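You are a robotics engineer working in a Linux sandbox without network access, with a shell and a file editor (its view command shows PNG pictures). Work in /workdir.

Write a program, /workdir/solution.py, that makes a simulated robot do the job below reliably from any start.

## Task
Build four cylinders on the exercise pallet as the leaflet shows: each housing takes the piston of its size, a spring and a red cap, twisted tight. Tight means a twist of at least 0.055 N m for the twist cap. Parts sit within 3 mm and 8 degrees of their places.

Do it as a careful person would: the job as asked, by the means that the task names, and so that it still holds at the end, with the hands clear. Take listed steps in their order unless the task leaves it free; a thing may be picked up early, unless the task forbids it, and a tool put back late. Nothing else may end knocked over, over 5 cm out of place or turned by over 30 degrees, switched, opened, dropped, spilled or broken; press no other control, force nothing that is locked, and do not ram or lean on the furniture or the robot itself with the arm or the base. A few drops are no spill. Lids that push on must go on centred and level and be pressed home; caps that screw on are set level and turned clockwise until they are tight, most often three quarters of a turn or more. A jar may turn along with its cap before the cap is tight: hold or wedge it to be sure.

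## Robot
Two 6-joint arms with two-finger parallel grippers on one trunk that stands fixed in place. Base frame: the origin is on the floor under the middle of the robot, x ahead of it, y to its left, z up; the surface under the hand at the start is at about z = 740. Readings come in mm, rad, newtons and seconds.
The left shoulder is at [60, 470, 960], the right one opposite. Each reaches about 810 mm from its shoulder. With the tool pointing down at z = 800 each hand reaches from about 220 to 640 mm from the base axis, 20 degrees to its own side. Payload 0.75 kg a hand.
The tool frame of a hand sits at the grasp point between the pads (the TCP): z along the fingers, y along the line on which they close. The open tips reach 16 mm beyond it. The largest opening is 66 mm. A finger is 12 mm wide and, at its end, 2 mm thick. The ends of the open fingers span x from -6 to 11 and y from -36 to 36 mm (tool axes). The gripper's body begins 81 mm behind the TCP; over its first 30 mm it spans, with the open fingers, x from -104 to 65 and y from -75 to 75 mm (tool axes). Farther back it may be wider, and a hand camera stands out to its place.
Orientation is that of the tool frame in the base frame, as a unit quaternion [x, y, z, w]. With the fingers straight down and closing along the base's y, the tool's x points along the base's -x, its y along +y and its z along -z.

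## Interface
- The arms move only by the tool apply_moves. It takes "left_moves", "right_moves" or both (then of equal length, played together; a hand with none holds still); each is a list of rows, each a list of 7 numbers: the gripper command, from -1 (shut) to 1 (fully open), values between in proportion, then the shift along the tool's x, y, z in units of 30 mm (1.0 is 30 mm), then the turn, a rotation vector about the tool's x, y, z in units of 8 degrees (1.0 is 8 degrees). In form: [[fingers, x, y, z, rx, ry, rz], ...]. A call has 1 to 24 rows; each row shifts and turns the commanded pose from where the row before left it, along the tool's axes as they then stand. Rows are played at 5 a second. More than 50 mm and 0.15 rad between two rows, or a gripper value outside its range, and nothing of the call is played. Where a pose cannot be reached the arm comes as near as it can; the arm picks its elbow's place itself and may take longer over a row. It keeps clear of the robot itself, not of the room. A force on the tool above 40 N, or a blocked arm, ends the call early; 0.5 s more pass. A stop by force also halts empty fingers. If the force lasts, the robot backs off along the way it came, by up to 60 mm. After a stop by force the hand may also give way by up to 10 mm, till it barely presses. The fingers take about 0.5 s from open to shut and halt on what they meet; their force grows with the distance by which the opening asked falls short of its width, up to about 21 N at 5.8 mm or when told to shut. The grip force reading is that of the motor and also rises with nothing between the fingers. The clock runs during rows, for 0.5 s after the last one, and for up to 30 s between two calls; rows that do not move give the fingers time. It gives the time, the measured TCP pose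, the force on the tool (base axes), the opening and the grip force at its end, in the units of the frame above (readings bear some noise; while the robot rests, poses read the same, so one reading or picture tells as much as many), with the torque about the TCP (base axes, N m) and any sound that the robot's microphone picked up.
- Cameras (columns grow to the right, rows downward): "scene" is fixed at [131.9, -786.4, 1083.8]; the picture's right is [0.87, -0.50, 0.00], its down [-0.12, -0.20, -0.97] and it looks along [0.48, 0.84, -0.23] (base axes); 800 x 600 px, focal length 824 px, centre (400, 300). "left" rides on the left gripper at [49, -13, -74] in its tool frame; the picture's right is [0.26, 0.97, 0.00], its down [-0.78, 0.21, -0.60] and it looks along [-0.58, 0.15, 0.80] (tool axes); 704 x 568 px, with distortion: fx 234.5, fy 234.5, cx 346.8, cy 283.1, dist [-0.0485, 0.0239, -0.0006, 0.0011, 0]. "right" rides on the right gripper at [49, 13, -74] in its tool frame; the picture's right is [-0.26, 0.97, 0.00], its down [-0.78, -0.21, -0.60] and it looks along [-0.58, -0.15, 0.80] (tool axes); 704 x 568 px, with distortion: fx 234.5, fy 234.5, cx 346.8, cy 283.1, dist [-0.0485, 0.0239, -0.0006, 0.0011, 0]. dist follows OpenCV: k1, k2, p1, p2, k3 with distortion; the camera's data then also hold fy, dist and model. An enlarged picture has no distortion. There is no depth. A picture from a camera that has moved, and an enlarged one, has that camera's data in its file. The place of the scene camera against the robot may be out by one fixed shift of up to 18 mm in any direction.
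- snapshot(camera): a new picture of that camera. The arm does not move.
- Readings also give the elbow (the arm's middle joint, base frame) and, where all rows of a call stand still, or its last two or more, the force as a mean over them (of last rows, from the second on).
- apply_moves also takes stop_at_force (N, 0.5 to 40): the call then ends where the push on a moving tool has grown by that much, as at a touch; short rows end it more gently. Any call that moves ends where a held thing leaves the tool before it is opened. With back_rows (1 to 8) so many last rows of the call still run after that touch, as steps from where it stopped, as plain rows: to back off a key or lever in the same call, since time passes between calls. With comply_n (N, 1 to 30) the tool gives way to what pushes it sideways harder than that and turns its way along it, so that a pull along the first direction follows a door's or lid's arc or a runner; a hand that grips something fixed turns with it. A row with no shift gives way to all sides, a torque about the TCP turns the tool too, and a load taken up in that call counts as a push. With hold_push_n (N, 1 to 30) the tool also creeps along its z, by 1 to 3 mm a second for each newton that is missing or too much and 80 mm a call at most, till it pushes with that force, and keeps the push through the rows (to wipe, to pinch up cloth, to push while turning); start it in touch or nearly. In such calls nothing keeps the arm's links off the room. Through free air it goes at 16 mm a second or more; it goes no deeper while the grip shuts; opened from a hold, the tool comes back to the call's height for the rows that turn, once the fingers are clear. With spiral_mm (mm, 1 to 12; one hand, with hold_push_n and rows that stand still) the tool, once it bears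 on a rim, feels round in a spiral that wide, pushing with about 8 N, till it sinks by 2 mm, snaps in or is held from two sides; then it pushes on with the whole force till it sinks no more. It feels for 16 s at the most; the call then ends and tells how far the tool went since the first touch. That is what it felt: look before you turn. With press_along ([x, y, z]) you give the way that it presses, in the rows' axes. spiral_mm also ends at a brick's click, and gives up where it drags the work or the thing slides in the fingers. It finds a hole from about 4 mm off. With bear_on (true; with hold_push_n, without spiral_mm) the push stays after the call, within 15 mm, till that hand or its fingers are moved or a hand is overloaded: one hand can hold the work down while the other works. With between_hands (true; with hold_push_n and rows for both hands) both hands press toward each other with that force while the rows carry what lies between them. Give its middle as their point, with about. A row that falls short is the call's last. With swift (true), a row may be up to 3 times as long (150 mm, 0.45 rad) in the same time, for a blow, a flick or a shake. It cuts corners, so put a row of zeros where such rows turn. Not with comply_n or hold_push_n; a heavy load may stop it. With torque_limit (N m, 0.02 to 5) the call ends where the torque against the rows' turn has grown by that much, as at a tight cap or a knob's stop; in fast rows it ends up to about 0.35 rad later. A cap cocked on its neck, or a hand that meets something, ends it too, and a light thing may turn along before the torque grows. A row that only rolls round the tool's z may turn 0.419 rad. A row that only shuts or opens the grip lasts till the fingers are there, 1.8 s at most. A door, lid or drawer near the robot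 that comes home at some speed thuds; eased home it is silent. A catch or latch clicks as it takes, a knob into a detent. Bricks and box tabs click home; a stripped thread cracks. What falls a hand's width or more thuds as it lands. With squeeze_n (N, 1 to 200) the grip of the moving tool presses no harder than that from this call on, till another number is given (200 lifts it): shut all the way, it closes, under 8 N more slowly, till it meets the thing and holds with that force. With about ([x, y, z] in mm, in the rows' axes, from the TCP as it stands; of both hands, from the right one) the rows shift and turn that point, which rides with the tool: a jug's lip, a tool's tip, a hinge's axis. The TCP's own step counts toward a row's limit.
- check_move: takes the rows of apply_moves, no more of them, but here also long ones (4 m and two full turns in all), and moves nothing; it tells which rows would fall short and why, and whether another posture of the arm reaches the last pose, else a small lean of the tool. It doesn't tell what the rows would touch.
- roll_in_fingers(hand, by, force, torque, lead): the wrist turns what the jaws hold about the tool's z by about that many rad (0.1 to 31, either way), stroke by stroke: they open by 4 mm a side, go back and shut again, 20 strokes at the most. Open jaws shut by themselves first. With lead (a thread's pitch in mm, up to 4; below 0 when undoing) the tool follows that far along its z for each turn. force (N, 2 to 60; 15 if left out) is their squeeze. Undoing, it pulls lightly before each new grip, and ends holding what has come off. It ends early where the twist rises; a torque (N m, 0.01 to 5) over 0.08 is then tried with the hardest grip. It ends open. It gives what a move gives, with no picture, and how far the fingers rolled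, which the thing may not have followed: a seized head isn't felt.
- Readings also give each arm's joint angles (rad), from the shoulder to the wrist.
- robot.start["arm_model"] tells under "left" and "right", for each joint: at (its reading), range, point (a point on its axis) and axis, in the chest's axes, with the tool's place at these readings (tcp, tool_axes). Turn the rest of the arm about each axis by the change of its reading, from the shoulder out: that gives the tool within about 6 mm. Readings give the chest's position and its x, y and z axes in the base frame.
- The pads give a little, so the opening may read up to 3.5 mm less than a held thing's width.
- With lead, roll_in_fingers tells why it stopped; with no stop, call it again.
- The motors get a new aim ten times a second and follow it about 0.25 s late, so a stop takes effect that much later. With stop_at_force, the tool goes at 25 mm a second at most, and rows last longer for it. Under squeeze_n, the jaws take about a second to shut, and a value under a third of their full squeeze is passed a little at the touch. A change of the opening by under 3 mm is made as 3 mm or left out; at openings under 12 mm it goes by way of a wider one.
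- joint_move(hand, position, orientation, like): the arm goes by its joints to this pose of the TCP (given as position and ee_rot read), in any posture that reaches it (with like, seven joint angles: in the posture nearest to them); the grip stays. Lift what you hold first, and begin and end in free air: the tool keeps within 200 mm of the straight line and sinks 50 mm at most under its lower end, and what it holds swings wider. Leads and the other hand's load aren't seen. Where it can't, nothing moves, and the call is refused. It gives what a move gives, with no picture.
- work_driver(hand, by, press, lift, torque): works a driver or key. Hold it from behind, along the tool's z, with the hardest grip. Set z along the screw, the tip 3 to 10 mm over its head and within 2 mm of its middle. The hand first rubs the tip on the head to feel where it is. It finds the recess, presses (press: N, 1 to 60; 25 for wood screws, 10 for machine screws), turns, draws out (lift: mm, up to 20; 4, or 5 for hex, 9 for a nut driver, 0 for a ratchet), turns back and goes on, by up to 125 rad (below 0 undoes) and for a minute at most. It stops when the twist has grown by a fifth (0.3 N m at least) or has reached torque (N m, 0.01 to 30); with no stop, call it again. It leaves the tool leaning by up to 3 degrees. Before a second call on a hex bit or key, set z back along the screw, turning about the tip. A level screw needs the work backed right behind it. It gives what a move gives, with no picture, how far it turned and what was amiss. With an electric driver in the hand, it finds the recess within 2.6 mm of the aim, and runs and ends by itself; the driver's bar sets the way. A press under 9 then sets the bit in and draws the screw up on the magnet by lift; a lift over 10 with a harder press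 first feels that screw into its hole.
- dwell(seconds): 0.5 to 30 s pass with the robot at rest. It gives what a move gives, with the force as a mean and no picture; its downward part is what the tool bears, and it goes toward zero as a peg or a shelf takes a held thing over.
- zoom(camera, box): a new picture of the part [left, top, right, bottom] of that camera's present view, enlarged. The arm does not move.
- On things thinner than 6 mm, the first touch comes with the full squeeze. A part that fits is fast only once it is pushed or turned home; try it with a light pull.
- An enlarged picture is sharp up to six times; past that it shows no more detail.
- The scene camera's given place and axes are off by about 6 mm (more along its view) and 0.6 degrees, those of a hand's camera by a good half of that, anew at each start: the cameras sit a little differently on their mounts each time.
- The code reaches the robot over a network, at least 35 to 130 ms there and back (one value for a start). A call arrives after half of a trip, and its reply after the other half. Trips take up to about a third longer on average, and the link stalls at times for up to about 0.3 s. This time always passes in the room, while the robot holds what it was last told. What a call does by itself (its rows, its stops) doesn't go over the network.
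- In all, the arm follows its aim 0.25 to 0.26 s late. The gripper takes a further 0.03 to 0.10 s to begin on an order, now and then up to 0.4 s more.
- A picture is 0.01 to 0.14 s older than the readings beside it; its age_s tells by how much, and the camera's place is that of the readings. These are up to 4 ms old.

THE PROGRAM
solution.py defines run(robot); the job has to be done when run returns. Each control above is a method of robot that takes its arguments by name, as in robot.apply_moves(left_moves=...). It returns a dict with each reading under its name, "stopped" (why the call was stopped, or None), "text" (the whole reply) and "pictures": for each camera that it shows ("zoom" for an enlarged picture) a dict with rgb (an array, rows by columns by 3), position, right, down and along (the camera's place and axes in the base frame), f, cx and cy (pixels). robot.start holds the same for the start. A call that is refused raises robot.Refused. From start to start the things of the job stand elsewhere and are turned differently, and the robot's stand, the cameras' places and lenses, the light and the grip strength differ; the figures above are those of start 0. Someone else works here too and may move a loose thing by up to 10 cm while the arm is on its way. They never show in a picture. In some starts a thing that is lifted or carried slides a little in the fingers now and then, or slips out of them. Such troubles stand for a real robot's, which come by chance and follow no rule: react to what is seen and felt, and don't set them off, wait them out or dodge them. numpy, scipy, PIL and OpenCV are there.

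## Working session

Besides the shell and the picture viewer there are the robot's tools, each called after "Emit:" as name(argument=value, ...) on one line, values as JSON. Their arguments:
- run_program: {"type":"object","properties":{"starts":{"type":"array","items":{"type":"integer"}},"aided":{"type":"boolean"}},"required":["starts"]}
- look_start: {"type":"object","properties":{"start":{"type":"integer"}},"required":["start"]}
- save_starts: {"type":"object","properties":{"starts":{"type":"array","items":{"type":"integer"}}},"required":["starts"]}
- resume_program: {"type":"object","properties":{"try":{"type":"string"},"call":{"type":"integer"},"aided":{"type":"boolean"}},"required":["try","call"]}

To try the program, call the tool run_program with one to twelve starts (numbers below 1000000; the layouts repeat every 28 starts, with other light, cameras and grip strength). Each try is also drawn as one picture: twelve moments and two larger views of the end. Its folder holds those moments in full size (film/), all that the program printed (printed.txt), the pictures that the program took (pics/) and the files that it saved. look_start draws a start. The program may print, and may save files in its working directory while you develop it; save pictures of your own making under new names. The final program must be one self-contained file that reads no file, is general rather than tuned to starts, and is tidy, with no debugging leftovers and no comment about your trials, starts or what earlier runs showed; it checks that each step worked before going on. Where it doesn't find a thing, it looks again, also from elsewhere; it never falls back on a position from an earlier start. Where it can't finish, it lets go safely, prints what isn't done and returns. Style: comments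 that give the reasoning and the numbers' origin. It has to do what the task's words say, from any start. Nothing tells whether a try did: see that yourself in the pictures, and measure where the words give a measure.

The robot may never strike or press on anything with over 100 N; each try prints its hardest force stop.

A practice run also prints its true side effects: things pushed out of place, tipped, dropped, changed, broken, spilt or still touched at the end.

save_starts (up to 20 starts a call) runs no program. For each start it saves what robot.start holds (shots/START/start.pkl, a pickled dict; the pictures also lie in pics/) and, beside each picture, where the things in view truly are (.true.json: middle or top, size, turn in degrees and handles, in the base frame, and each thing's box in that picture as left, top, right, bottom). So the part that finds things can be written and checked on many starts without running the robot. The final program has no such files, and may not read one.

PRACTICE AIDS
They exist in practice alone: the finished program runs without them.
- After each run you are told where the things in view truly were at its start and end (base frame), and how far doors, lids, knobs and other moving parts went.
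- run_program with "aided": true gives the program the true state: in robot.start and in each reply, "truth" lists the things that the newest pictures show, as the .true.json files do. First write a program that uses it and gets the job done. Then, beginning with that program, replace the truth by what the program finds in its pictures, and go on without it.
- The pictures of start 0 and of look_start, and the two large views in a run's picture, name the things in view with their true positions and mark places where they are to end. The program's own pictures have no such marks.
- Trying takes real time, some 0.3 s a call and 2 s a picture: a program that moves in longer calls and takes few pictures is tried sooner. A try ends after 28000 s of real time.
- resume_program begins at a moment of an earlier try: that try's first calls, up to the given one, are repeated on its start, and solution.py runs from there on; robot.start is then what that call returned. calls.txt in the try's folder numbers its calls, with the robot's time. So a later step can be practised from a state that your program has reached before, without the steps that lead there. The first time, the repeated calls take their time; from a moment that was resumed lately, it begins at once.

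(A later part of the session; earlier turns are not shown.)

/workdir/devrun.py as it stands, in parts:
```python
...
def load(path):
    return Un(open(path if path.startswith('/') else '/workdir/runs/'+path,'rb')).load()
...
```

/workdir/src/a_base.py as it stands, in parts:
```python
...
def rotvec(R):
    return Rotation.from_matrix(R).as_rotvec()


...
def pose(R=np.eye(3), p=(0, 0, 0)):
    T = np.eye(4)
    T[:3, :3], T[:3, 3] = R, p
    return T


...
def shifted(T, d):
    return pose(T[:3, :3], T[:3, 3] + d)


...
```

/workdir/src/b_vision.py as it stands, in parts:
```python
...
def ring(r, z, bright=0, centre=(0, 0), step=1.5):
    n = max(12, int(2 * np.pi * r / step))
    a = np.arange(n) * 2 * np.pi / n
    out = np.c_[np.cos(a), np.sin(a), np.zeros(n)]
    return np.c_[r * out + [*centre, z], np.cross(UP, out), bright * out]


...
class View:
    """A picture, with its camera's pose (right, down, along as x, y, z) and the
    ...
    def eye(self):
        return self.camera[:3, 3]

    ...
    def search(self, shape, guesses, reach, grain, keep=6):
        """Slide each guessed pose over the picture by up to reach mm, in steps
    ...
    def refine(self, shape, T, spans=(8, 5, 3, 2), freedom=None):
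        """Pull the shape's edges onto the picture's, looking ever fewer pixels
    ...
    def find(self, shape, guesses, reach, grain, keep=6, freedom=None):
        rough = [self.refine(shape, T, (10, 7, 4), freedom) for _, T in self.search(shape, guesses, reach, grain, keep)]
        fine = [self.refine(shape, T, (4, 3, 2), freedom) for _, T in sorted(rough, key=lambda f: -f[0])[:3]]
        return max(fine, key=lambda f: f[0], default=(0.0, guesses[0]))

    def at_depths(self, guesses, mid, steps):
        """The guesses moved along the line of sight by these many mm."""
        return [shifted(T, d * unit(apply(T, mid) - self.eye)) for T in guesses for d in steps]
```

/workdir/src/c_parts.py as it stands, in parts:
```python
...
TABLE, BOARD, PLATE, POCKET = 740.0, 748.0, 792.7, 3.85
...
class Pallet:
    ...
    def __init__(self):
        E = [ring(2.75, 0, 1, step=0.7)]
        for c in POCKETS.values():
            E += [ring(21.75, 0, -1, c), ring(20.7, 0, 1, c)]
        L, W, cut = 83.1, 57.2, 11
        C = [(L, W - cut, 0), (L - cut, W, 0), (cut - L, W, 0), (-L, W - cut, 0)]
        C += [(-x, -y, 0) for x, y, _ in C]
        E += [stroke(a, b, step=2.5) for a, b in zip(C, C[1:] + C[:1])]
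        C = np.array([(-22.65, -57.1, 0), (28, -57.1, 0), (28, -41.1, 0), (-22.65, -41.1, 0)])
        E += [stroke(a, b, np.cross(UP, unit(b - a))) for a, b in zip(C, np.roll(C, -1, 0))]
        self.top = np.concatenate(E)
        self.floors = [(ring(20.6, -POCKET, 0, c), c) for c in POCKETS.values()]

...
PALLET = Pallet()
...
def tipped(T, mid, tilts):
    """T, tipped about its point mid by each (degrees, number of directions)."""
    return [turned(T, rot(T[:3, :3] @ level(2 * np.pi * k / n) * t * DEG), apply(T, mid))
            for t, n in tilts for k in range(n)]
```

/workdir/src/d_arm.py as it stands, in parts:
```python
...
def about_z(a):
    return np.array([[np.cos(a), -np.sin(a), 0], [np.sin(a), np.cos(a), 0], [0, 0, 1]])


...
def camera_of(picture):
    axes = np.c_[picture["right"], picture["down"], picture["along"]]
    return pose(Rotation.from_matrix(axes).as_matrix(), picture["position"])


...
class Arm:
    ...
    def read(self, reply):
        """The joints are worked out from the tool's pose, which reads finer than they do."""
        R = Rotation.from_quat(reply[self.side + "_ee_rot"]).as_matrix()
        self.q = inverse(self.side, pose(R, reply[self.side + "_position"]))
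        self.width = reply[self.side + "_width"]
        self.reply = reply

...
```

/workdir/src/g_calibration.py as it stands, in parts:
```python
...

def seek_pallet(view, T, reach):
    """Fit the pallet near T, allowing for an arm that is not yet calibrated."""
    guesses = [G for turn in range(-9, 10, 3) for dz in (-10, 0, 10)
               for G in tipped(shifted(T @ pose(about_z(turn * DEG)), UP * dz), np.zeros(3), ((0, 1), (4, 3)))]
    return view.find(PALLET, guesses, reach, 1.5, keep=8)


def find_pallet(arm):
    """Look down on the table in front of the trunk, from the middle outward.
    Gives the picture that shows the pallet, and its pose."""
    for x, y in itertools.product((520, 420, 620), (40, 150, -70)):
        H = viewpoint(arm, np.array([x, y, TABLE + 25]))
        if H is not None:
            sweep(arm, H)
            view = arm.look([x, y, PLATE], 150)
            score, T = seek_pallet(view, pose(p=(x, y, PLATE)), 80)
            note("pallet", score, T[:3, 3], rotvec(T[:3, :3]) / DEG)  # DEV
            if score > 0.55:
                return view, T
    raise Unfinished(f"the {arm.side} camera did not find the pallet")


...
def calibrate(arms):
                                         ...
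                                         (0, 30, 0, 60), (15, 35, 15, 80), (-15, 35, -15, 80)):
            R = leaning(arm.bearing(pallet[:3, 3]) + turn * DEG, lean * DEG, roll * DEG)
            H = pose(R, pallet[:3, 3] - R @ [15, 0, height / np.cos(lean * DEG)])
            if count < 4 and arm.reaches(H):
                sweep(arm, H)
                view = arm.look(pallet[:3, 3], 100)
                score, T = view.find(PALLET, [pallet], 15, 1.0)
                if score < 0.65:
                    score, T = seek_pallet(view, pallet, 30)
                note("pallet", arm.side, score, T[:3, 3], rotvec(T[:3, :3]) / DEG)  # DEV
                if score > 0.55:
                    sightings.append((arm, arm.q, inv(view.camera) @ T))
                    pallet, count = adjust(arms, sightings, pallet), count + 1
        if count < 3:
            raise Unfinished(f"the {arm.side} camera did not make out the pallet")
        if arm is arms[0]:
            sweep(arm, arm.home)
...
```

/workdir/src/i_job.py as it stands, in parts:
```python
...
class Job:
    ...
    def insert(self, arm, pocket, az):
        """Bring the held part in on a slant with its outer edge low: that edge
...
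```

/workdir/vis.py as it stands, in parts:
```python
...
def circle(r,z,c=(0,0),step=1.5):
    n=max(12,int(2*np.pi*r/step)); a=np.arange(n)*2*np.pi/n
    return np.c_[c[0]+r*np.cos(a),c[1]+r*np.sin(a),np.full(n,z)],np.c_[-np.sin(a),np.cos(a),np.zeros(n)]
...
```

```bash
cd /workdir; cat src/i_job.py
```

```text
from h_planning import *  # DEV
# ---------------------------------------------------------------- the job

SLIGHTLY = ((0, 1), (9, 6))  # the tilts tried on a part whose pose is roughly known
OVERHEAD = 757.0  # the height at which parts are sought from above: the middle of one on a board


class Job:
    def __init__(self, robot):
        self.arms = [Arm(robot, side) for side in ("left", "right")]
        self.arm = self.arms[0]  # the one at work; the other waits at home
        self.room = Room()
        self.blanks = []  # (kind, point) of spots that turned out to be something else
        self.last_seen = {}  # where a part of each kind was before it went missing
        self.tight = []

    # ------------------------------------------------------------ getting about

    def travel(self, arm, H):
        """Take the hand to H over everything that is known or may be in the way."""
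        if arm is not self.arm:
            self.travel(self.arm, self.arm.home)
            self.arm = arm
        P = hand_points(round(arm.opening if arm.held is None else arm.held.kind.width))
        if arm.held:
            P = np.r_[P, apply(arm.held.pose, arm.held.kind.skin)]
        ends = [apply(T, P) for T in (arm.hand, H)]
        need = min(15, *map(self.room.clearance, ends)) - 1

        def clear(Q):
            # A part not yet seen may stand up to 785 high, so the hand climbs away from both ends.
            least = min(800, *(E[:, 2].min() + 0.4 * norm(Q[0, :2] - E[0, :2]) for E in ends))
            return Q[:, 2].min() > least - 3 and self.room.clearance(Q) > need

        for lift in (0, 0.05, 0.1, 0.15, 0.22, 0.3):
            path = arm.arc(arm.joints(H), lift)
            if all(clear(apply(arm.hand_at(q), P)) for q in path):
                break
        note("  travel", arm.side, H[:3, 3], "lift", lift, "rows", len(path), "q", arm.joints(H))  # DEV
        arm.follow(path)

    def recover(self):
        """After a mishap: keep what the fingers still hold, and get clear."""
        arm = self.arm
        if arm.held and not self.holds(arm):
            self.last_seen[arm.held.kind] = arm.hand[:3, 3]
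            arm.held = None
        if arm.held is None:
            arm.fingers(max(arm.opening, arm.width + 12))
        if arm.hand[2, 3] < 860:
            arm.rise(30)

    @staticmethod
    def holds(arm):
        """The pads give by up to 3.5 mm."""
        return -4.5 < arm.width - arm.held.kind.width < 1.5

    # ------------------------------------------------------------ finding

    def missing(self):
        """The kinds of which some are still to be built in."""
        return {kind for pocket, kinds in LEAFLET.items() for kind in kinds[len(self.room.built[pocket]):]}

    def scan(self, point, wanted, least):
        """Look down on the table round a point and bring the list of loose parts
        up to date. Spots count from the score least. Gives the wanted parts seen."""
        point, room = np.array([*point[:2], OVERHEAD]), self.room
        arm = self.arms[int(point[1] < room.pallet[1, 3])]
        if abs(point[1] - room.pallet[1, 3]) < 80 and point[0] < room.pallet[0, 3]:
            arm = self.arm
        H = viewpoint(arm, point)
        if H is None:
            return []
        self.travel(arm, H)
        view = arm.look()
        ground, found = Ground(view, point, 120), []
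        show(view, [], "scan")  # DEV

        def shows_at(part):
            return view.eye + (part.middle - view.eye) * (OVERHEAD - view.eye[2]) / (part.middle[2] - view.eye[2])

        for kind in [kind for kind in KINDS if kind in self.missing()]:
            spots = ground.spots(kind)
            old = [part for part in room.loose if part.kind is kind and ground.shows(shows_at(part), kind.spot + 10)]
            for part in old:
                here = any(norm(p - shows_at(part)) < 10 for _, p in spots)
                if not here or (kind is wanted and norm(part.middle - point) < 40):
                    room.loose.remove(part)  # gone, or about to be taken and so measured anew
            for score, p in spots:
                view.covers = [(part.kind.bulk, part.pose) for part in room.parts]
                known = any(part.kind is kind and norm(p - shows_at(part)) < 10 for part in room.loose)
                before = [part for part in old if norm(p - shows_at(part)) < 10]
                blank = any(k is kind and norm(p - q) < 8 for k, q in self.blanks)
                if known or not view.shows(p[None])[0]:
                    continue
                if before or (score > (least if kind is wanted else 0.6) and not blank and room.fixtures(p[None]) > 4):
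                    part = self.recognise(arm, kind, p)
                    if part:
                        part.failed = before[0].failed if before else []
                        room.loose.append(part)
                        found.append(part)
                    else:
                        self.blanks.append((kind, p))
        return [part for part in found if part.kind is wanted]

    def recognise(self, arm, kind, p):
        """The part that makes a spot at p, if an enlarged picture bears it out."""
        view = arm.look(p, 58)
        view.covers += self.room.covers()
        score, T = sight(view, kind, pose(p=p - kind.middle), 10, kind.tilts, 7)
        part = Part(kind, T)
        note("  recognise", kind.name, score, part.middle, "tilt", angle(T[:3, 2], UP) / DEG, "low", part.lowest)  # DEV
        show(view, [(kind.shape, T)], "rec")  # DEV
        if score < 0.45 or not TABLE - 12 < part.lowest < BOARD + 20:
            return None
        view.covers.append((kind.bulk, T))
        part.gaps = Ground(view, np.array([*part.middle[:2], BOARD]), 45).gaps()
        return settled(part)

    def seek(self, kind):
        """A loose part of this kind, just seen from straight above."""
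        room = self.room
        side = -1 if kind in (SPRING, CAP) else 1  # where its board is
        grid = [(x, side * y) for y in (220, 370, -220, -370, 500, -500) for x in (-50, 110)]
        grid += [(-170, y) for y in (0, 180, -180, 360, -360)] + [(140, 0)]
        for least in (0.6, 0.3):
            places = [apply(room.pallet, [x, y, 0]) for x, y in grid]
            if kind in self.last_seen:  # it has been moved by 100 mm at the most, or has rolled
                near = [self.last_seen[kind] + [x, y, 0] for x, y in ((0, 0), (-80, 0), (0, 70), (0, -70), (70, 0))]
                places = near + sorted(places, key=lambda p: norm(p - near[0]))
            while True:
                known = sorted((part for part in room.loose if part.kind is kind), key=self.order)
                if not known and not places:
                    break
                point = known[0].middle if known else places.pop(0)
                for part in self.scan(point, kind, least):
                    if norm(part.middle[:2] - point[:2]) < 40:
                        self.last_seen.pop(kind, None)
                        return part
                if known:
                    note("  GONE", kind.name, point)  # DEV
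                    room.loose = [part for part in room.loose if part is not known[0]]
                    places = [point + [x, y, 0] for x, y in ((-80, 0), (0, 70), (0, -70), (70, 0))] + places
            self.blanks = []
        raise Unfinished(f"no {kind.name} was found")

    def order(self, part):
        """Parts that gave no trouble come first, and of them the one just set down or else the nearest."""
        return len(part.failed), norm(part.middle - apply(self.room.pallet, [*STAGES[0], 0]))

    def watch(self, arm, part, reach):
        """Measure a loose part from close by."""
        view = arm.look(part.middle, part.kind.shape.radius + reach + 14)
        view.covers += self.room.covers([part])
        score, T = sight(view, part.kind, part.pose, reach, SLIGHTLY, reach / 2)
        note("  watch", part.kind.name, score, "moved", apply(T, part.kind.middle) - part.middle, "tilt", angle(T[:3, 2], UP) / DEG, "low", Part(part.kind, T).lowest)  # DEV
        show(view, [(part.kind.shape, T)], "watch")  # DEV
        if score < 0.4:
            raise Mishap(f"the {part.kind.name} is not where it was")
        part.pose = T
        settled(part)

    def measure_held(self, arm, view):
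        """Measure how the part sits in the fingers. It can only swing about the line between them."""
        part = arm.held
        score, T = sight(view, part.kind, arm.hand @ part.pose, 6, SLIGHTLY, 3)
        if score < 0.55:
            swung = [turned(arm.hand @ part.pose, rot(arm.hand[:3, 1] * a * DEG), arm.hand[:3, 3]) for a in (-50, -25, 25, 50)]
            score, T = max([(score, T)] + [sight(view, part.kind, S, 10, SLIGHTLY, 5) for S in swung], key=lambda fit: fit[0])
        X = inv(arm.hand) @ T
        note("  held", score, "slid", X[:3, 3] - part.pose[:3, 3], "swung", angle(X[:3, 2], part.pose[:3, 2]) / DEG, "pitch", angle(X[:3, 2], -UP) / DEG, "w", arm.width)  # DEV
        if score < 0.35 or not self.holds(arm):
            show(view, [(part.kind.shape, T)], "held")  # DEV
            raise Mishap(f"the {part.kind.name} is not in the fingers as it was")
        part.pose = X

    # ------------------------------------------------------------ taking and setting down

    def take(self, part, pocket):
        kind = part.kind
        for _ in range(3):
            grasp = plan(self.room, self.arms, part, pocket)
            if grasp is None:
                part.failed.append(np.eye(4))
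                raise Mishap(f"no way to grasp the {kind.name}")
            arm, H, way = grasp.arm, grasp.hand, grasp.way
            note(" grasp", arm.side, "cost", grasp.cost, "lean", np.arccos(-H[2, 2]) / DEG, "pitch", angle(-H[:3, 2], part.pose[:3, 2]) / DEG, "way", way, "open", grasp.opening)  # DEV
            part.failed.append(H)
            arm.opening = grasp.opening
            self.travel(arm, shifted(H, -40 * way))
            middle, axis = part.middle, part.pose[:3, 2]
            self.watch(arm, part, 16)
            if angle(axis, part.pose[:3, 2]) < 9 * DEG:
                break
            part.failed.pop()
        H = turned(shifted(H, part.middle - middle), swing(axis, part.pose[:3, 2]), part.middle)
        offset, height = H[:3, 3] - part.middle, 1.2 if kind is CAP or abs(axis[2]) < 0.5 else 2.0
        for _ in range(3):
            arm.home_in(pose(H[:3, :3], part.middle + offset), way, 2.0, height)
            self.watch(arm, part, 5)
            miss = arm.hand[:3, 3] - part.middle - offset
            if norm(miss[:2]) < 2.8 and abs(miss[2]) < height + 0.5:
                break
        else:
            raise Mishap(f"the hand did not get to the {kind.name}")
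        arm.fingers(0, kind.squeeze)
        note("  shut", "miss", miss, "w", arm.width)  # DEV
        X = inv(arm.hand) @ part.pose
        X[1, 3] -= apply(X, kind.middle)[1]  # the fingers have centred it
        if kind is SPRING and X[2, 2] > 0:  # its top is the end toward the hand
            X = X @ pose(about_y(np.pi), 2 * kind.middle)
        arm.held = Part(kind, X)
        self.room.loose.remove(part)
        if not self.holds(arm):
            arm.held, arm.opening = None, grasp.opening
            self.room.loose.append(part)
            raise Mishap(f"the fingers did not close on the {kind.name}")
        arm.rise(32)

    def release(self, arm):
        """Open the fingers and lift them off. Gives the part, where it was let go."""
        part = Part(arm.held.kind, arm.hand @ arm.held.pose)
        arm.held = None
        arm.fingers(part.kind.width + 14, part.kind.squeeze)
        arm.rise(28)
        return part

    def set_down(self, arm, pocket):
        H = way_down(self.room, self.arms, arm, pocket)
        if H is None:
            raise Unfinished(f"there is no place to set the {arm.held.kind.name} down")
        self.travel(arm, shifted(H, 25 * UP))
        self.measure_held(arm, arm.look(apply(arm.hand, arm.held.middle), arm.held.kind.shape.radius + 22))

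        def height():
            return Part(arm.held.kind, arm.hand @ arm.held.pose).lowest - TABLE

        arm.glide(shifted(arm.hand, UP * (7 - height())), 4)
        self.lower(arm, -UP, height, 0)
        note("  set down", height(), "tilt", angle((arm.hand @ arm.held.pose)[:3, 2], UP) / DEG)  # DEV
        self.room.loose.append(self.release(arm))

    @staticmethod
    def lower(arm, way, height, goal, excess=3.0):
        """Step along the way till height() is down to the goal, or the hand has
        fallen excess mm behind its command, which is a push of about 2 N."""
        lag = arm.hand[2, 3] - arm.aim[2, 3]
        while height() > goal + 0.3 and arm.hand[2, 3] - arm.aim[2, 3] < lag + excess:
            arm.shift(way * np.clip(height() - goal, 1.0, 2.0))
            note("    lower", height(), "lag", arm.hand[2, 3] - arm.aim[2, 3] - lag, arm.hand[:3, 3])  # DEV

    # ------------------------------------------------------------ building

    def see_pocket(self, view, pocket, floor, other, sure):
        """The point of the pocket's floor under its housing's axis, as this
        picture has it. The part other may hide some of it; if sure, floor is
        from a picture taken just before and needs only a small correction."""
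        room, fingers, start = self.room, view.covers, floor
        bulks = [(part.kind.bulk, part.pose) for part in [other] + room.parts]
        view.covers = fingers + bulks
        T = shifted(room.pallet, floor - room.floor(pocket))
        if sure:
            score, T = view.refine(PALLET, T, (4, 3, 2), 3)
        else:
            score, T = view.find(PALLET, view.at_depths([T], np.zeros(3), (-2, 0, 2)), 4, 0.7, freedom=3)
        if score > 0.3:
            floor = room.floor(pocket) + T[:3, 3] - room.pallet[:3, 3]
        shown = [(PALLET, T)]  # DEV
        text = "pallet %.2f %s" % (score, floor - start)  # DEV
        if room.built[pocket]:  # the housing has 0.7 mm of play in its pocket
            housing = room.built[pocket][0]
            view.covers = fingers + bulks[:1] + room.covers([housing])
            score, T = view.refine(housing.kind.shape, pose(p=floor), (6, 4, 3, 2), 2)
            text += " housing %.2f %s" % (score, T[:3, 3] - floor)  # DEV
            shown.append((housing.kind.shape, T))  # DEV
            if score > 0.3 and norm(T[:3, 3] - floor) < 2:
                floor = T[:3, 3]
        note("   ", text)  # DEV
        view.shown = shown  # DEV
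        view.covers = fingers
        return floor

    def see_both(self, arm, pocket, floor, sure):
        """Measure the held part and its place in one picture, so that the arm's errors cancel."""
        view = arm.look((apply(arm.hand, arm.held.middle) + floor) / 2, 48 if sure else 66)
        fingers = view.covers
        view.covers = fingers + self.room.covers()
        self.measure_held(arm, view)
        view.covers = fingers
        held = Part(arm.held.kind, arm.hand @ arm.held.pose)
        floor = self.see_pocket(view, pocket, floor, held, sure)
        show(view, view.shown + [(held.kind.shape, held.pose)], "both")  # DEV
        return floor

    def insert(self, arm, pocket, az):
        """Bring the held part in on a slant with its outer edge low: that edge
        goes in first, and the far wall then guides the rest. Gives the pocket's
        floor as last seen if the part is in, else None."""
        kind, floor = arm.held.kind, self.room.floor(pocket)
        way = arm.slant(floor)
        drop = kind.hull[0][0] * np.sin(kind.dip)  # of the outer edge below the foot's middle
        centred = kind.mouth - drop  # the foot's height as the inner edge goes in
        entry = UP * centred - way * (2 * drop + 1.4)
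        if kind is SPRING:  # it has to pass over the rod first
            entry = UP * (kind.mouth + 5) - 0.8 * (way + UP)
        axes = about_z(az)  # DEV

        def foot():
            return (arm.hand @ arm.held.pose)[:3, 3] - floor

        self.travel(arm, carrying(arm.held.pose, floor + entry - 22 * way, az, kind.dip))
        floor = self.see_both(arm, pocket, floor, False)
        H = carrying(arm.held.pose, floor + entry, az, kind.dip)
        if not reaches_along(arm, H, way):
            return None  # the part has swung in the fingers
        arm.home_in(H, way, 1.0, 1.2, point=arm.held.pose[:3, 3])
        note("  entry", (foot() - entry) @ axes, "tilt", (arm.hand @ arm.held.pose)[:2, 2] @ axes[:2, :2] / DEG)  # DEV
        if kind is not SPRING:
            self.lower(arm, way, lambda: foot()[2], centred)
        self.lower(arm, -UP + 0.3 * (way + UP), lambda: foot()[2], max(kind.mouth - kind.sink - 2, kind.seat + 0.2), 2.5)
        floor = self.see_both(arm, pocket, floor, True)
        note("  down", foot() @ axes, "sunk", kind.mouth - foot()[2], "tilt", (arm.hand @ arm.held.pose)[:2, 2] @ axes[:2, :2] / DEG)  # DEV
        return floor if kind.mouth - foot()[2] > kind.sink and norm(foot()[:2]) < 3.5 else None

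    def seated(self, arm, pocket, kind, floor):
        """The part in its place, if the picture shows it there."""
        room = self.room
        view = arm.look(floor + UP * 15, 48)
        floor = self.see_pocket(view, pocket, floor, Part(kind, pose(p=floor + UP * kind.seat)), True)
        seat = pose(p=floor + UP * kind.seat)
        view.covers = view.covers + room.covers()
        if kind.seat in (0, CAP.seat):
            score, T = sight(view, kind, seat, 4, ((0, 1), (6, 6)), 2)
        else:
            score, T = view.find(kind.shape, [seat @ pose(about_z(k * np.pi / 6)) for k in range(12 if kind is SPRING else 1)], 2, 0.3, freedom=2)
        off = T[:3, 3] - seat[:3, 3]
        note(" seated?", kind.name, score, off, "tilt", angle(T[:3, 2], UP) / DEG, "n", len(view.outline(kind.shape, T)[0]))  # DEV
        show(view, [(kind.shape, T)], "seated")  # DEV
        if kind in (SPRING, BLUE, BRASS) or (score > 0.4 and norm(off[:2]) < 2 and abs(off[2]) < 1.6 and angle(T[:3, 2], UP) < 3 * DEG):
            return Part(kind, pose(p=room.floor(pocket) + UP * kind.seat))
        self.room.loose.append(Part(kind, T))
        return None

    def fill(self, pocket, kind):
        misses = 0
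        for _ in range(16):
            try:
                if self.arm.held is None:
                    self.take(self.seek(kind), pocket)
                arm = self.arm
                route = way_in(self.room, arm, kind, arm.held.pose, pocket)
                if route is None or misses >= 4:
                    self.set_down(arm, pocket)
                    misses = 0
                elif (floor := self.insert(arm, pocket, route[1])) is not None:
                    self.release(arm)
                    part = self.seated(arm, pocket, kind, floor)
                    if part:
                        return self.room.built[pocket].append(part)
                else:
                    misses += 1
                    arm.rise(25)
            except Mishap as mishap:
                note("MISHAP", mishap)  # DEV
                self.recover()
        raise Unfinished(f"the {kind.name} would not go into the {pocket} pocket")

    def work(self):
        if self.room.pallet is None:
            self.room.pallet = calibrate(self.arms[::-1])
        for step, pocket in itertools.product(range(4), LEAFLET):
            if len(self.room.built[pocket]) == step:
                self.checkpoint(f"{step} {pocket}")  # DEV
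                self.fill(pocket, LEAFLET[pocket][step])
        self.checkpoint("tighten")  # DEV
        self.travel(self.arm, self.arm.home)


def settled(part):
    """What stands on a flat surface is quite upright; a few degrees are the fit's error."""
    axis = part.pose[:3, 2]
    if abs(axis[2]) > np.cos(5 * DEG):
        part.pose = turned(part.pose, swing(axis, UP * np.sign(axis[2])), part.middle)
    return part
```

```bash
cd /workdir; ls runs/037_start17 runs/037_start17/pics
```

```text
runs/037_start17:
calls.txt
film
film.png
log.txt
pics
printed.txt
solution.py

runs/037_start17/pics:
000_left.json
000_left.png
000_right.json
000_right.png
000_scene.json
000_scene.png
002_right.json
002_right.png
005_zoom.json
005_zoom.png
007_zoom.json
007_zoom.png
011_left.json
011_left.png
013_zoom.json
013_zoom.png
015_zoom.json
015_zoom.png
019_zoom.json
019_zoom.png
021_zoom.json
021_zoom.png
024_zoom.json
024_zoom.png
026_zoom.json
026_zoom.png
028_zoom.json
028_zoom.png
031_zoom.json
031_zoom.png
033_zoom.json
033_zoom.png
035_zoom.json
035_zoom.png
038_zoom.json
038_zoom.png
```

```bash
cd /workdir; cat montage.py; python3 - <<'E'
import cv2,numpy as np
ims=[cv2.imread(f'runs/037_start17/pics/{n}_zoom.png') for n in ('019','021','024','026')]
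print([i.shape for i in ims])
cv2.imwrite('v/m.png',np.vstack([np.hstack(ims[:2]),np.hstack(ims[2:])]))
E
```

```text
import sys, cv2, numpy as np
def montage(files, out, cols=3, w=None):
    ims=[cv2.imread(f) if isinstance(f,str) else f for f in files]
    if w: ims=[cv2.resize(i,(w,int(i.shape[0]*w/i.shape[1])),interpolation=cv2.INTER_AREA if w<i.shape[1] else cv2.INTER_CUBIC) for i in ims]
    H=max(i.shape[0] for i in ims); W=max(i.shape[1] for i in ims)
    rows=(len(ims)+cols-1)//cols
    M=np.zeros((rows*H,cols*W,3),np.uint8)
    for k,i in enumerate(ims):
        r,c=divmod(k,cols); M[r*H:r*H+i.shape[0],c*W:c*W+i.shape[1]]=i
    cv2.imwrite(out,M)
if __name__=='__main__':
    montage(sys.argv[4:],sys.argv[1],int(sys.argv[2]),int(sys.argv[3]) or None)
[(570, 704, 3), (570, 704, 3), (570, 704, 3), (570, 704, 3)]
```

View /workdir/v/m.png

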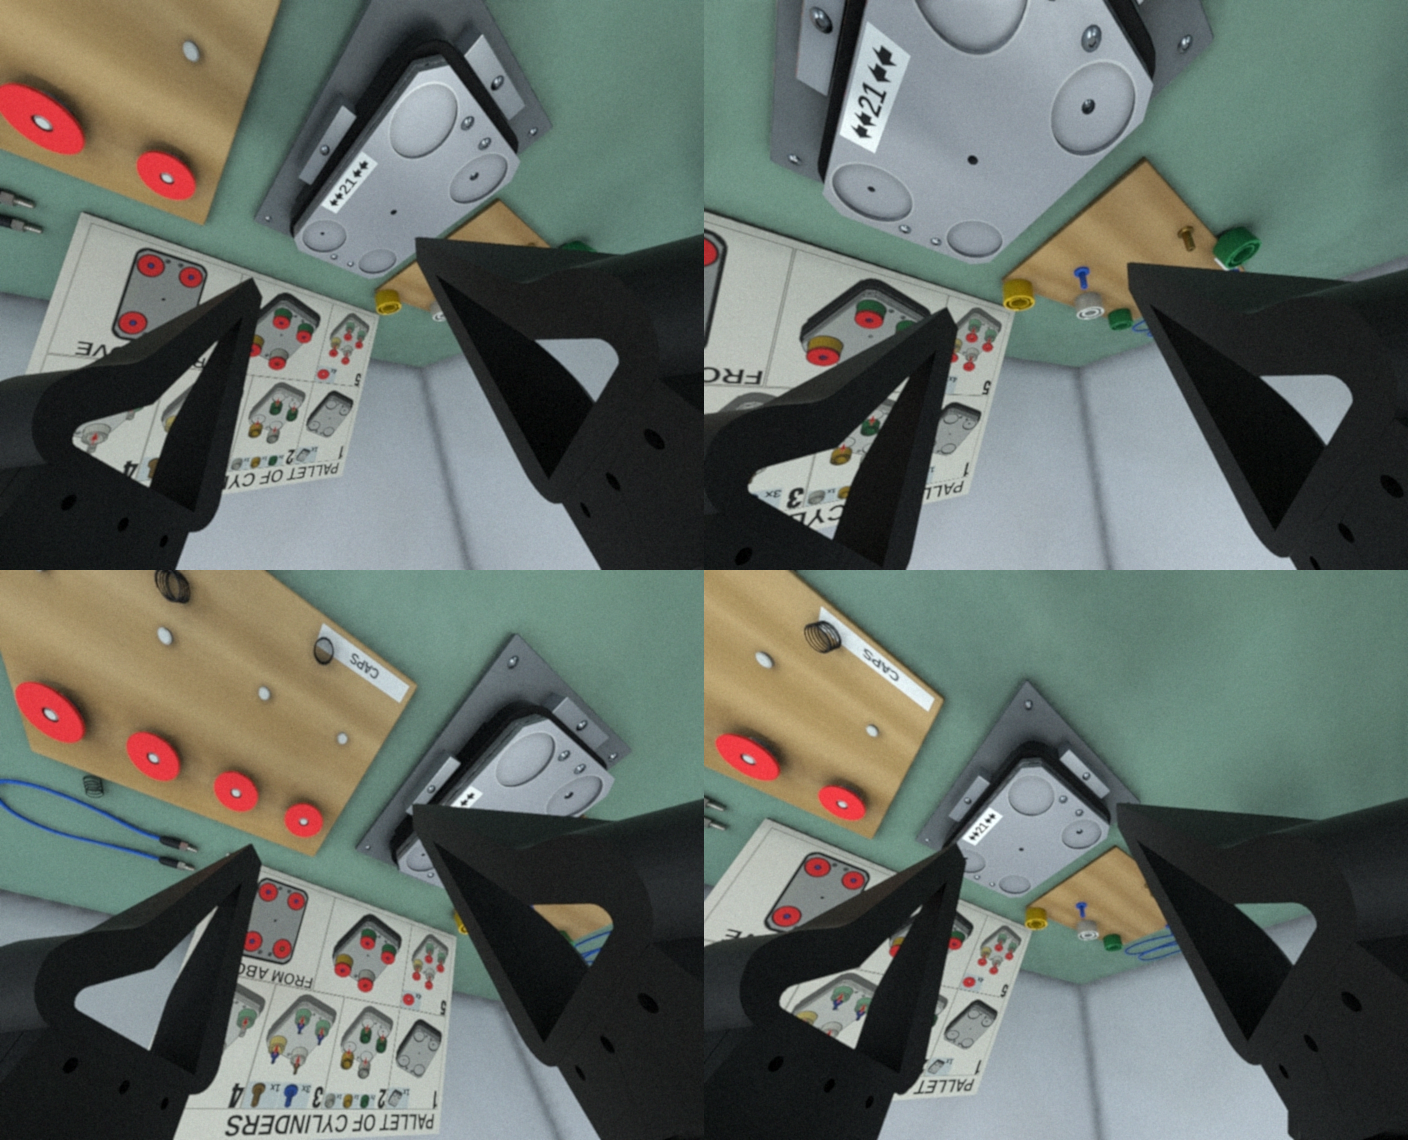

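```bash
cd /workdir; cat runs/037_start17/calls.txt | head -30 | cut -c1-200; cat runs/037_start17/pics/019_zoom.json | head -50; cat > t40.py <<'E'
import sys; sys.path.insert(0,'src')
from i_job import *
import json,a_base
def loadview(path):
    j=json.load(open(path+'.json')); j=j.get('camera',j)
    rgb=cv2.imread(path+'.png')[:,:,::-1].copy()
    pic=dict(j,rgb=rgb)
    return View(pic,camera_of(pic),np.array([100,140,120.]))
if __name__=='__main__':
    v=loadview('runs/037_start17/pics/019_zoom')
    s,T=seek_pallet(v,pose(p=(520,40,PLATE)),80); print(s,T[:3,3])
    P,uv,n,miss,w=v.last
    im=cv2.resize(v.rgb[:,:,::-1],None,fx=3,fy=3,interpolation=cv2.INTER_CUBIC)
    for u,ww in zip(uv,w): cv2.circle(im,tuple(np.round((u+.5)*3-.5).astype(int)),2,(0,int(255*ww),int(255*(1-ww))),-1)
    cv2.imwrite('v/m.png',im[:950,700:1750])
E
python3 t40.py
```

```text
1 3.6 s apply_moves
2 3.6 s snapshot
3 5.2 s apply_moves
4 5.3 s zoom
5 6.8 s apply_moves
6 6.8 s zoom
7 8.3 s apply_moves
8 10.7 s apply_moves
9 10.8 s snapshot
10 12.3 s apply_moves
11 12.4 s zoom
12 13.9 s apply_moves
13 13.9 s zoom
14 15.4 s apply_moves
15 19.0 s apply_moves
16 19.1 s zoom
17 21.3 s apply_moves
18 21.4 s zoom
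19 24.0 s apply_moves
20 24.1 s zoom
21 26.5 s apply_moves
22 26.6 s zoom
23 28.9 s apply_moves
24 28.9 s zoom
25 31.9 s apply_moves
26 31.9 s zoom
27 34.5 s apply_moves
28 34.6 s zoom
29 36.8 s apply_moves
30 36.9 s zoom
{"position": [438.2, -51.9, 967.3], "right": [-0.5616, 0.8195, 0.1136], "down": [0.4526, 0.1893, 0.8715], "along": [0.6927, 0.5408, -0.4771], "f": 254.2, "cx": 336.1, "cy": 312.1, "age_s": 0.111}0.3885707040761683 [516.6  78.9 804.4]
```

View /workdir/v/m.png

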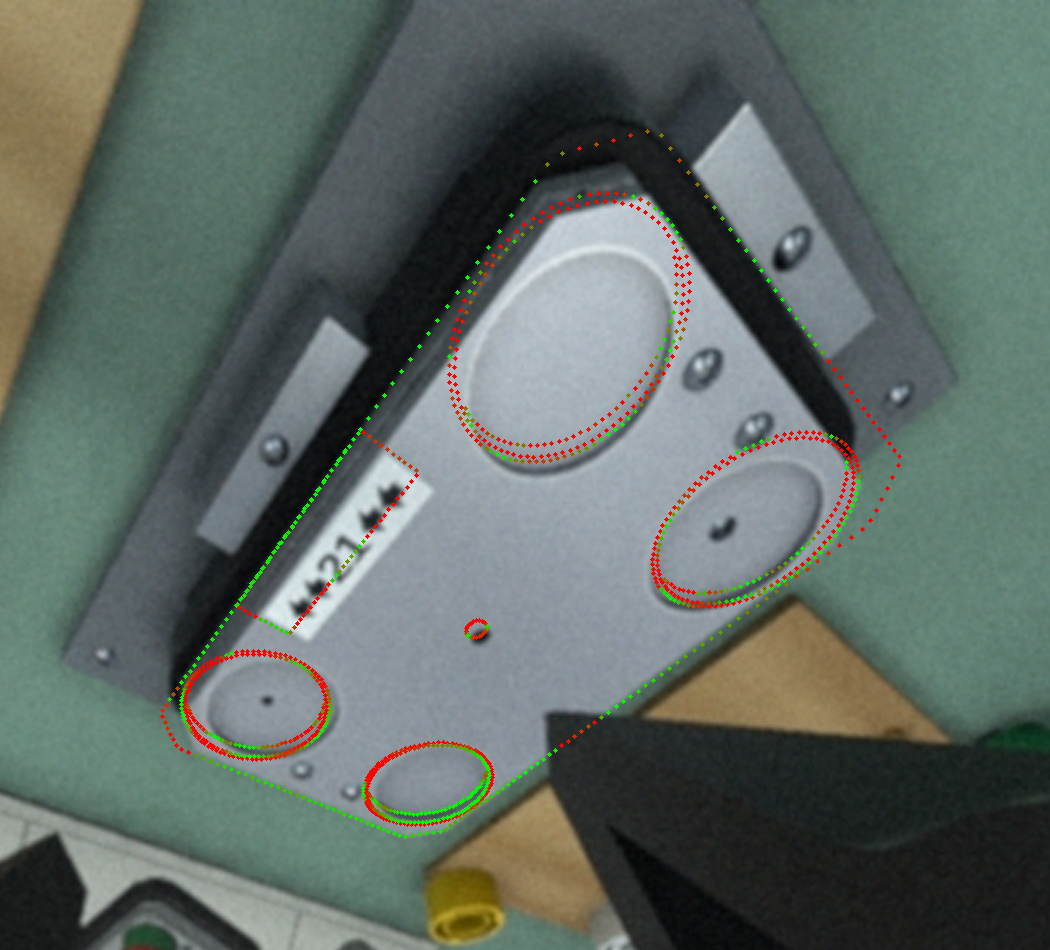

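```bash
cd /workdir; cat > t41.py <<'E'
from t40 import *
import time
v=loadview('runs/037_start17/pics/019_zoom')
for dzs,tilts in (((-10,0,10),((0,1),(4,3))),((-30,-20,-10,0,10,20),((0,1),(4,3))),(range(-32,25,8),((0,1),(5,6)))):
    t=time.time()
    T=pose(p=(520,40,PLATE))
    guesses = [G for turn in range(-9, 10, 3) for dz in dzs for G in tipped(shifted(T @ pose(about_z(turn * DEG)), UP * dz), np.zeros(3), tilts)]
    r=v.search(PALLET,guesses,80,1.5,keep=8)
    print([(round(s,2),G[:3,3].round(0)) for s,G in r])
    s,T=v.find(PALLET,guesses,80,1.5,keep=8); print(len(guesses),s,T[:3,3],rotvec(T[:3,:3])/DEG,time.time()-t)
P,uv,n,miss,w=v.refine(PALLET,T,(2,)) and v.last
im=cv2.resize(v.rgb[:,:,::-1],None,fx=3,fy=3,interpolation=cv2.INTER_CUBIC)
for u,ww in zip(uv,w): cv2.circle(im,tuple(np.round((u+.5)*3-.5).astype(int)),2,(0,int(255*ww),int(255*(1-ww))),-1)
cv2.imwrite('v/m.png',im[:950,700:1750])
E
python3 t41.py
```

```text
[(np.float64(0.34), array([511.,  74., 808.])), (np.float64(0.33), array([510.,  76., 809.])), (np.float64(0.32), array([510.,  74., 807.])), (np.float64(0.32), array([509.,  71., 812.])), (np.float64(0.31), array([511.,  75., 809.])), (np.float64(0.31), array([509.,  75., 807.])), (np.float64(0.31), array([509.,  73., 813.])), (np.float64(0.31), array([509.,  72., 813.]))]
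84 0.3885707040761683 [516.6  78.9 804.4] [ 2.7  3.4 -0.5] 0.588188648223877
[(np.float64(0.35), array([514.,  81., 801.])), (np.float64(0.34), array([515.,  80., 801.])), (np.float64(0.34), array([512.,  78., 805.])), (np.float64(0.34), array([513.,  78., 806.])), (np.float64(0.34), array([512.,  73., 808.])), (np.float64(0.33), array([511.,  79., 803.])), (np.float64(0.33), array([513.,  78., 806.])), (np.float64(0.33), array([513.,  82., 800.]))]
168 0.6035301819065052 [522.   89.8 795. ] [ 2.1  1.4 -1.3] 0.7751772403717041
[(np.float64(0.36), array([516.,  81., 801.])), (np.float64(0.35), array([514.,  80., 804.])), (np.float64(0.35), array([512.,  77., 806.])), (np.float64(0.35), array([515.,  83., 803.])), (np.float64(0.35), array([514.,  78., 804.])), (np.float64(0.34), array([514.,  80., 804.])), (np.float64(0.34), array([510.,  77., 805.])), (np.float64(0.34), array([512.,  79., 802.]))]
392 0.6442178054769272 [522.5  90.3 794.1] [ 2.3  1.1 -1.5] 1.471968173980713
```

View /workdir/v/m.png

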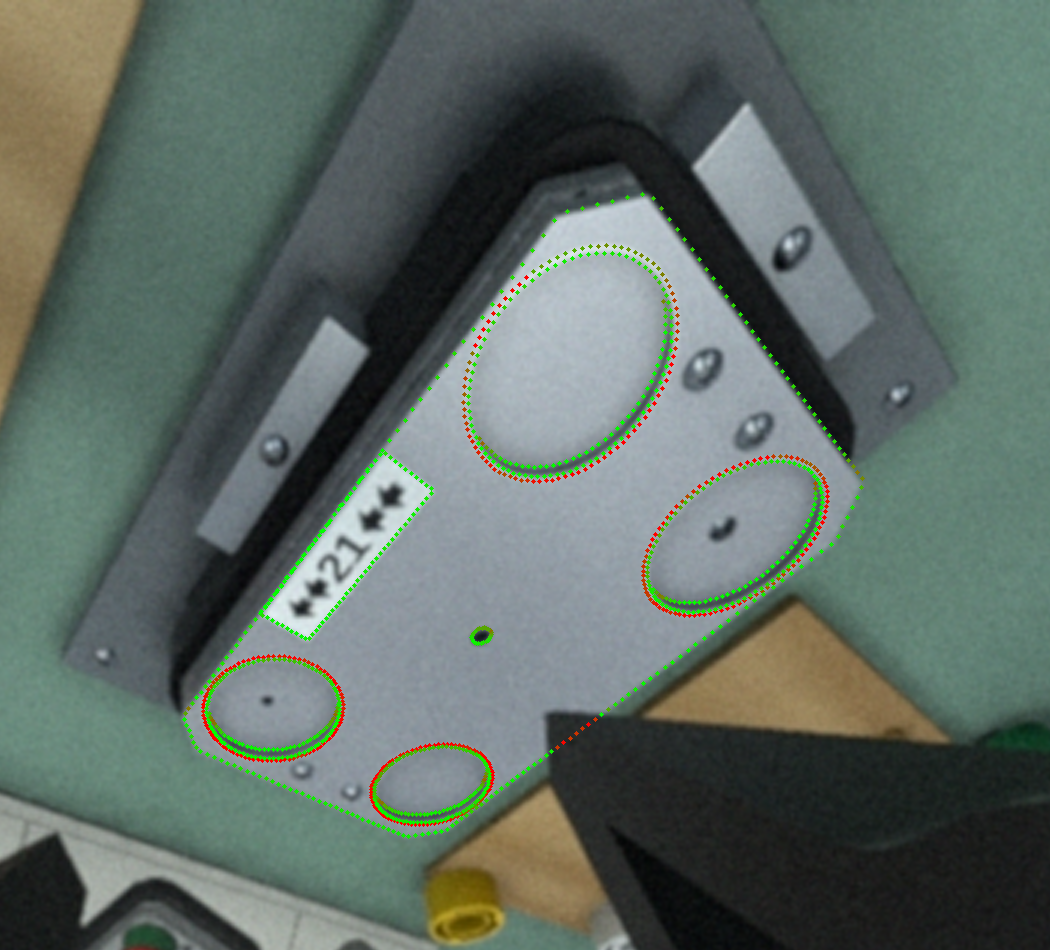

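```bash
cd /workdir; python3 - <<'E'
import re
p='src/g_calibration.py'; s=open(p).read()
old=s[s.index('def seek_pallet'):s.index('def find_pallet')]
new='''def seek_pallet(view, p, reach):
    """Fit the pallet within reach mm of p, allowing for an arm that is not yet calibrated.
    Far from p the perspective is another, so each round starts where the last one ended."""
    fits = []
    for reach in (reach, 25, 12):
        guesses = [G for turn in range(-9, 10, 3) for G in tipped(pose(about_z(turn * DEG), p), np.zeros(3), ((0, 1), (4, 4)))]
        fits.append(view.find(PALLET, view.at_depths(guesses, np.zeros(3), (-16, -8, 0, 8, 16)), reach, 1.5, keep=8))
        score, T = fits[-1]
        if score > 0.7:
            break
        p = view.eye + (T[:3, 3] - view.eye) * (PLATE - view.eye[2]) / (T[2, 3] - view.eye[2])
    return max(fits, key=lambda fit: fit[0])


'''
s=s.replace(old,new).replace("seek_pallet(view, pose(p=(x, y, PLATE)), 80)","seek_pallet(view, np.array([x, y, PLATE]), 80)").replace("seek_pallet(view, pallet, 30)","seek_pallet(view, pallet[:3, 3], 30)")
open(p,'w').write(s)
p='src/c_parts.py'; s=open(p).read()
s=s.replace("E += [ring(21.75, 0, -1, c), ring(20.7, 0, 1, c)]","E += [ring(21.75, 0, -1, c, 4), ring(20.7, 0, 1, c)]")
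open(p,'w').write(s)
E
cat > t41.py <<'E'
from t40 import *
import time,glob
for f in sorted(glob.glob('runs/03[4-7]*/pics/*_zoom.png')):
    v=loadview(f[:-4])
    if v.f>420 or v.eye[2]<860: continue
    # where does the picture look
    t=time.time()
    s,T=seek_pallet(v,np.array([520,40,PLATE]),80)
    print(f[5:],int(v.f),v.eye.round(0),'%.2f'%s,T[:3,3],rotvec(T[:3,:3])/DEG,'%.1f'%(time.time()-t))
E
timeout 550 python3 t41.py
```

```text
035_start17/pics/019_zoom.png 233 [471.  87. 964.] 0.79 [532.8  73.6 789.8] [ 0.7 -5.3 -4.2] 0.4
035_start17/pics/021_zoom.png 403 [442. 130. 951.] 0.82 [528.   74.9 793.7] [ 1.6 -5.9 -5.6] 0.3
035_start17/pics/024_zoom.png 361 [370.  82. 902.] 0.85 [508.4  55.7 796. ] [ 1.9 -2.7 -8.4] 0.4
035_start17/pics/028_zoom.png 348 [460. 206. 904.] 0.83 [526.3  84.4 784.8] [ 4.  -6.8 -3.5] 0.4
035_start17/pics/030_zoom.png 343 [450. 142. 934.] 0.81 [528.   70.5 797.6] [ 1.4 -6.  -6. ] 0.4
035_start17/pics/033_zoom.png 365 [429. 111. 934.] 0.83 [523.1  72.4 794.3] [ 1.8 -5.9 -5.9] 0.3
035_start17/pics/037_zoom.png 401 [426.  -1. 954.] 0.81 [520.9  88.8 792.8] [ 1.9  1.4 -1.3] 0.6
035_start17/pics/039_zoom.png 373 [468. -60. 900.] 0.50 [521.6  20.3 793.9] [ 1.5  1.7 -1.5] 0.6
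035_start17/pics/042_zoom.png 358 [372.  37. 901.] 0.77 [522.5  84.9 791. ] [ 1.9  1.2 -1.4] 0.4
035_start17/pics/044_zoom.png 366 [426.  26. 940.] 0.76 [521.1  87.6 793.1] [ 1.8  1.3 -1.4] 0.4
035_start17/pics/047_zoom.png 366 [446.  -9. 930.] 0.52 [519.3  20.4 789.7] [ 2.   1.5 -1.3] 0.6
035_start17/pics/049_zoom.png 405 [431. -36. 932.] 0.80 [523.2  88.2 794.4] [ 2.   1.5 -1.7] 0.6
035_start17/pics/052_zoom.png 384 [393.  -0. 935.] 0.78 [522.1  87.1 791.8] [ 2.   1.4 -1.4] 0.6
035_start3/pics/019_zoom.png 233 [456. 102. 958.] 0.81 [521.7  33.6 789.9] [ 0.2 -1.5 -2.8] 0.4
035_start3/pics/021_zoom.png 405 [434. 103. 949.] 0.85 [521.9  33.3 791.4] [ 0.7 -1.8 -2.8] 0.4
035_start3/pics/024_zoom.png 361 [380.  56. 900.] 0.85 [518.4  30.7 791. ] [ 1.7 -0.9 -3.2] 0.4
035_start3/pics/028_zoom.png 367 [468. 169. 899.] 0.85 [522.4  37.1 789.3] [ 1.2 -2.8 -1.6] 0.4
035_start3/pics/030_zoom.png 352 [454. 112. 931.] 0.82 [521.8  33.7 790.8] [ 0.7 -1.9 -2.7] 0.4
035_start3/pics/033_zoom.png 356 [436.  79. 935.] 0.84 [522.2  33.7 791.5] [ 0.8 -1.8 -2.7] 0.4
035_start3/pics/037_zoom.png 398 [432. -35. 953.] 0.83 [523.4  41.3 792.3] [-0.1 -2.2  2.4] 0.4
035_start3/pics/039_zoom.png 379 [475. -92. 900.] 0.82 [519.7  41.8 788.6] [-0.7 -2.6  2.2] 0.4
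035_start3/pics/042_zoom.png 379 [379.   9. 902.] 0.81 [519.4  46.3 797.2] [-0.4 -1.9  3.4] 0.4
035_start3/pics/044_zoom.png 366 [435.  -4. 939.] 0.79 [522.4  40.  791.9] [-0.3 -2.4  2.3] 0.4
035_start3/pics/047_zoom.png 368 [455. -39. 934.] 0.77 [522.7  43.1 793.3] [-0.2 -2.   2.5] 0.4
037_start17/pics/019_zoom.png 254 [438. -52. 967.] 0.77 [522.5  90.4 794. ] [ 2.3  1.1 -1.5] 0.4
037_start17/pics/021_zoom.png 281 [426.  24. 942.] 0.76 [519.9  88.4 792.4] [ 2.   1.8 -1.3] 0.5
037_start17/pics/024_zoom.png 250 [ 468. -118.  991.] 0.49 [524.6  91.1 796. ] [ 2.1  0.6 -1.8] 1.1
037_start17/pics/026_zoom.png 250 [370. -33. 986.] 0.70 [521.4  87.5 791.6] [ 1.8  1.3 -1.5] 0.5
037_start17/pics/028_zoom.png 256 [357.  44. 966.] 0.76 [518.6  87.1 789.1] [ 1.7  1.8 -1.3] 0.4
037_start17/pics/031_zoom.png 233 [ 375. -122.  995.] 0.58 [524.7  87.5 795.7] [ 1.9  1.1 -1.8] 1.4
037_start17/pics/033_zoom.png 287 [504. -66. 942.] 0.80 [523.6  91.5 797. ] [ 2.4  1.  -1.4] 0.2
037_start17/pics/035_zoom.png 294 [496.  14. 912.] 0.65 [517.9  25.1 792.5] [ 2.1  1.4 -4.7] 0.3
037_start17/pics/038_zoom.png 271 [ 518. -143.  965.] 0.79 [525.8  93.1 799.7] [ 2.3  0.7 -1.7] 0.3
```

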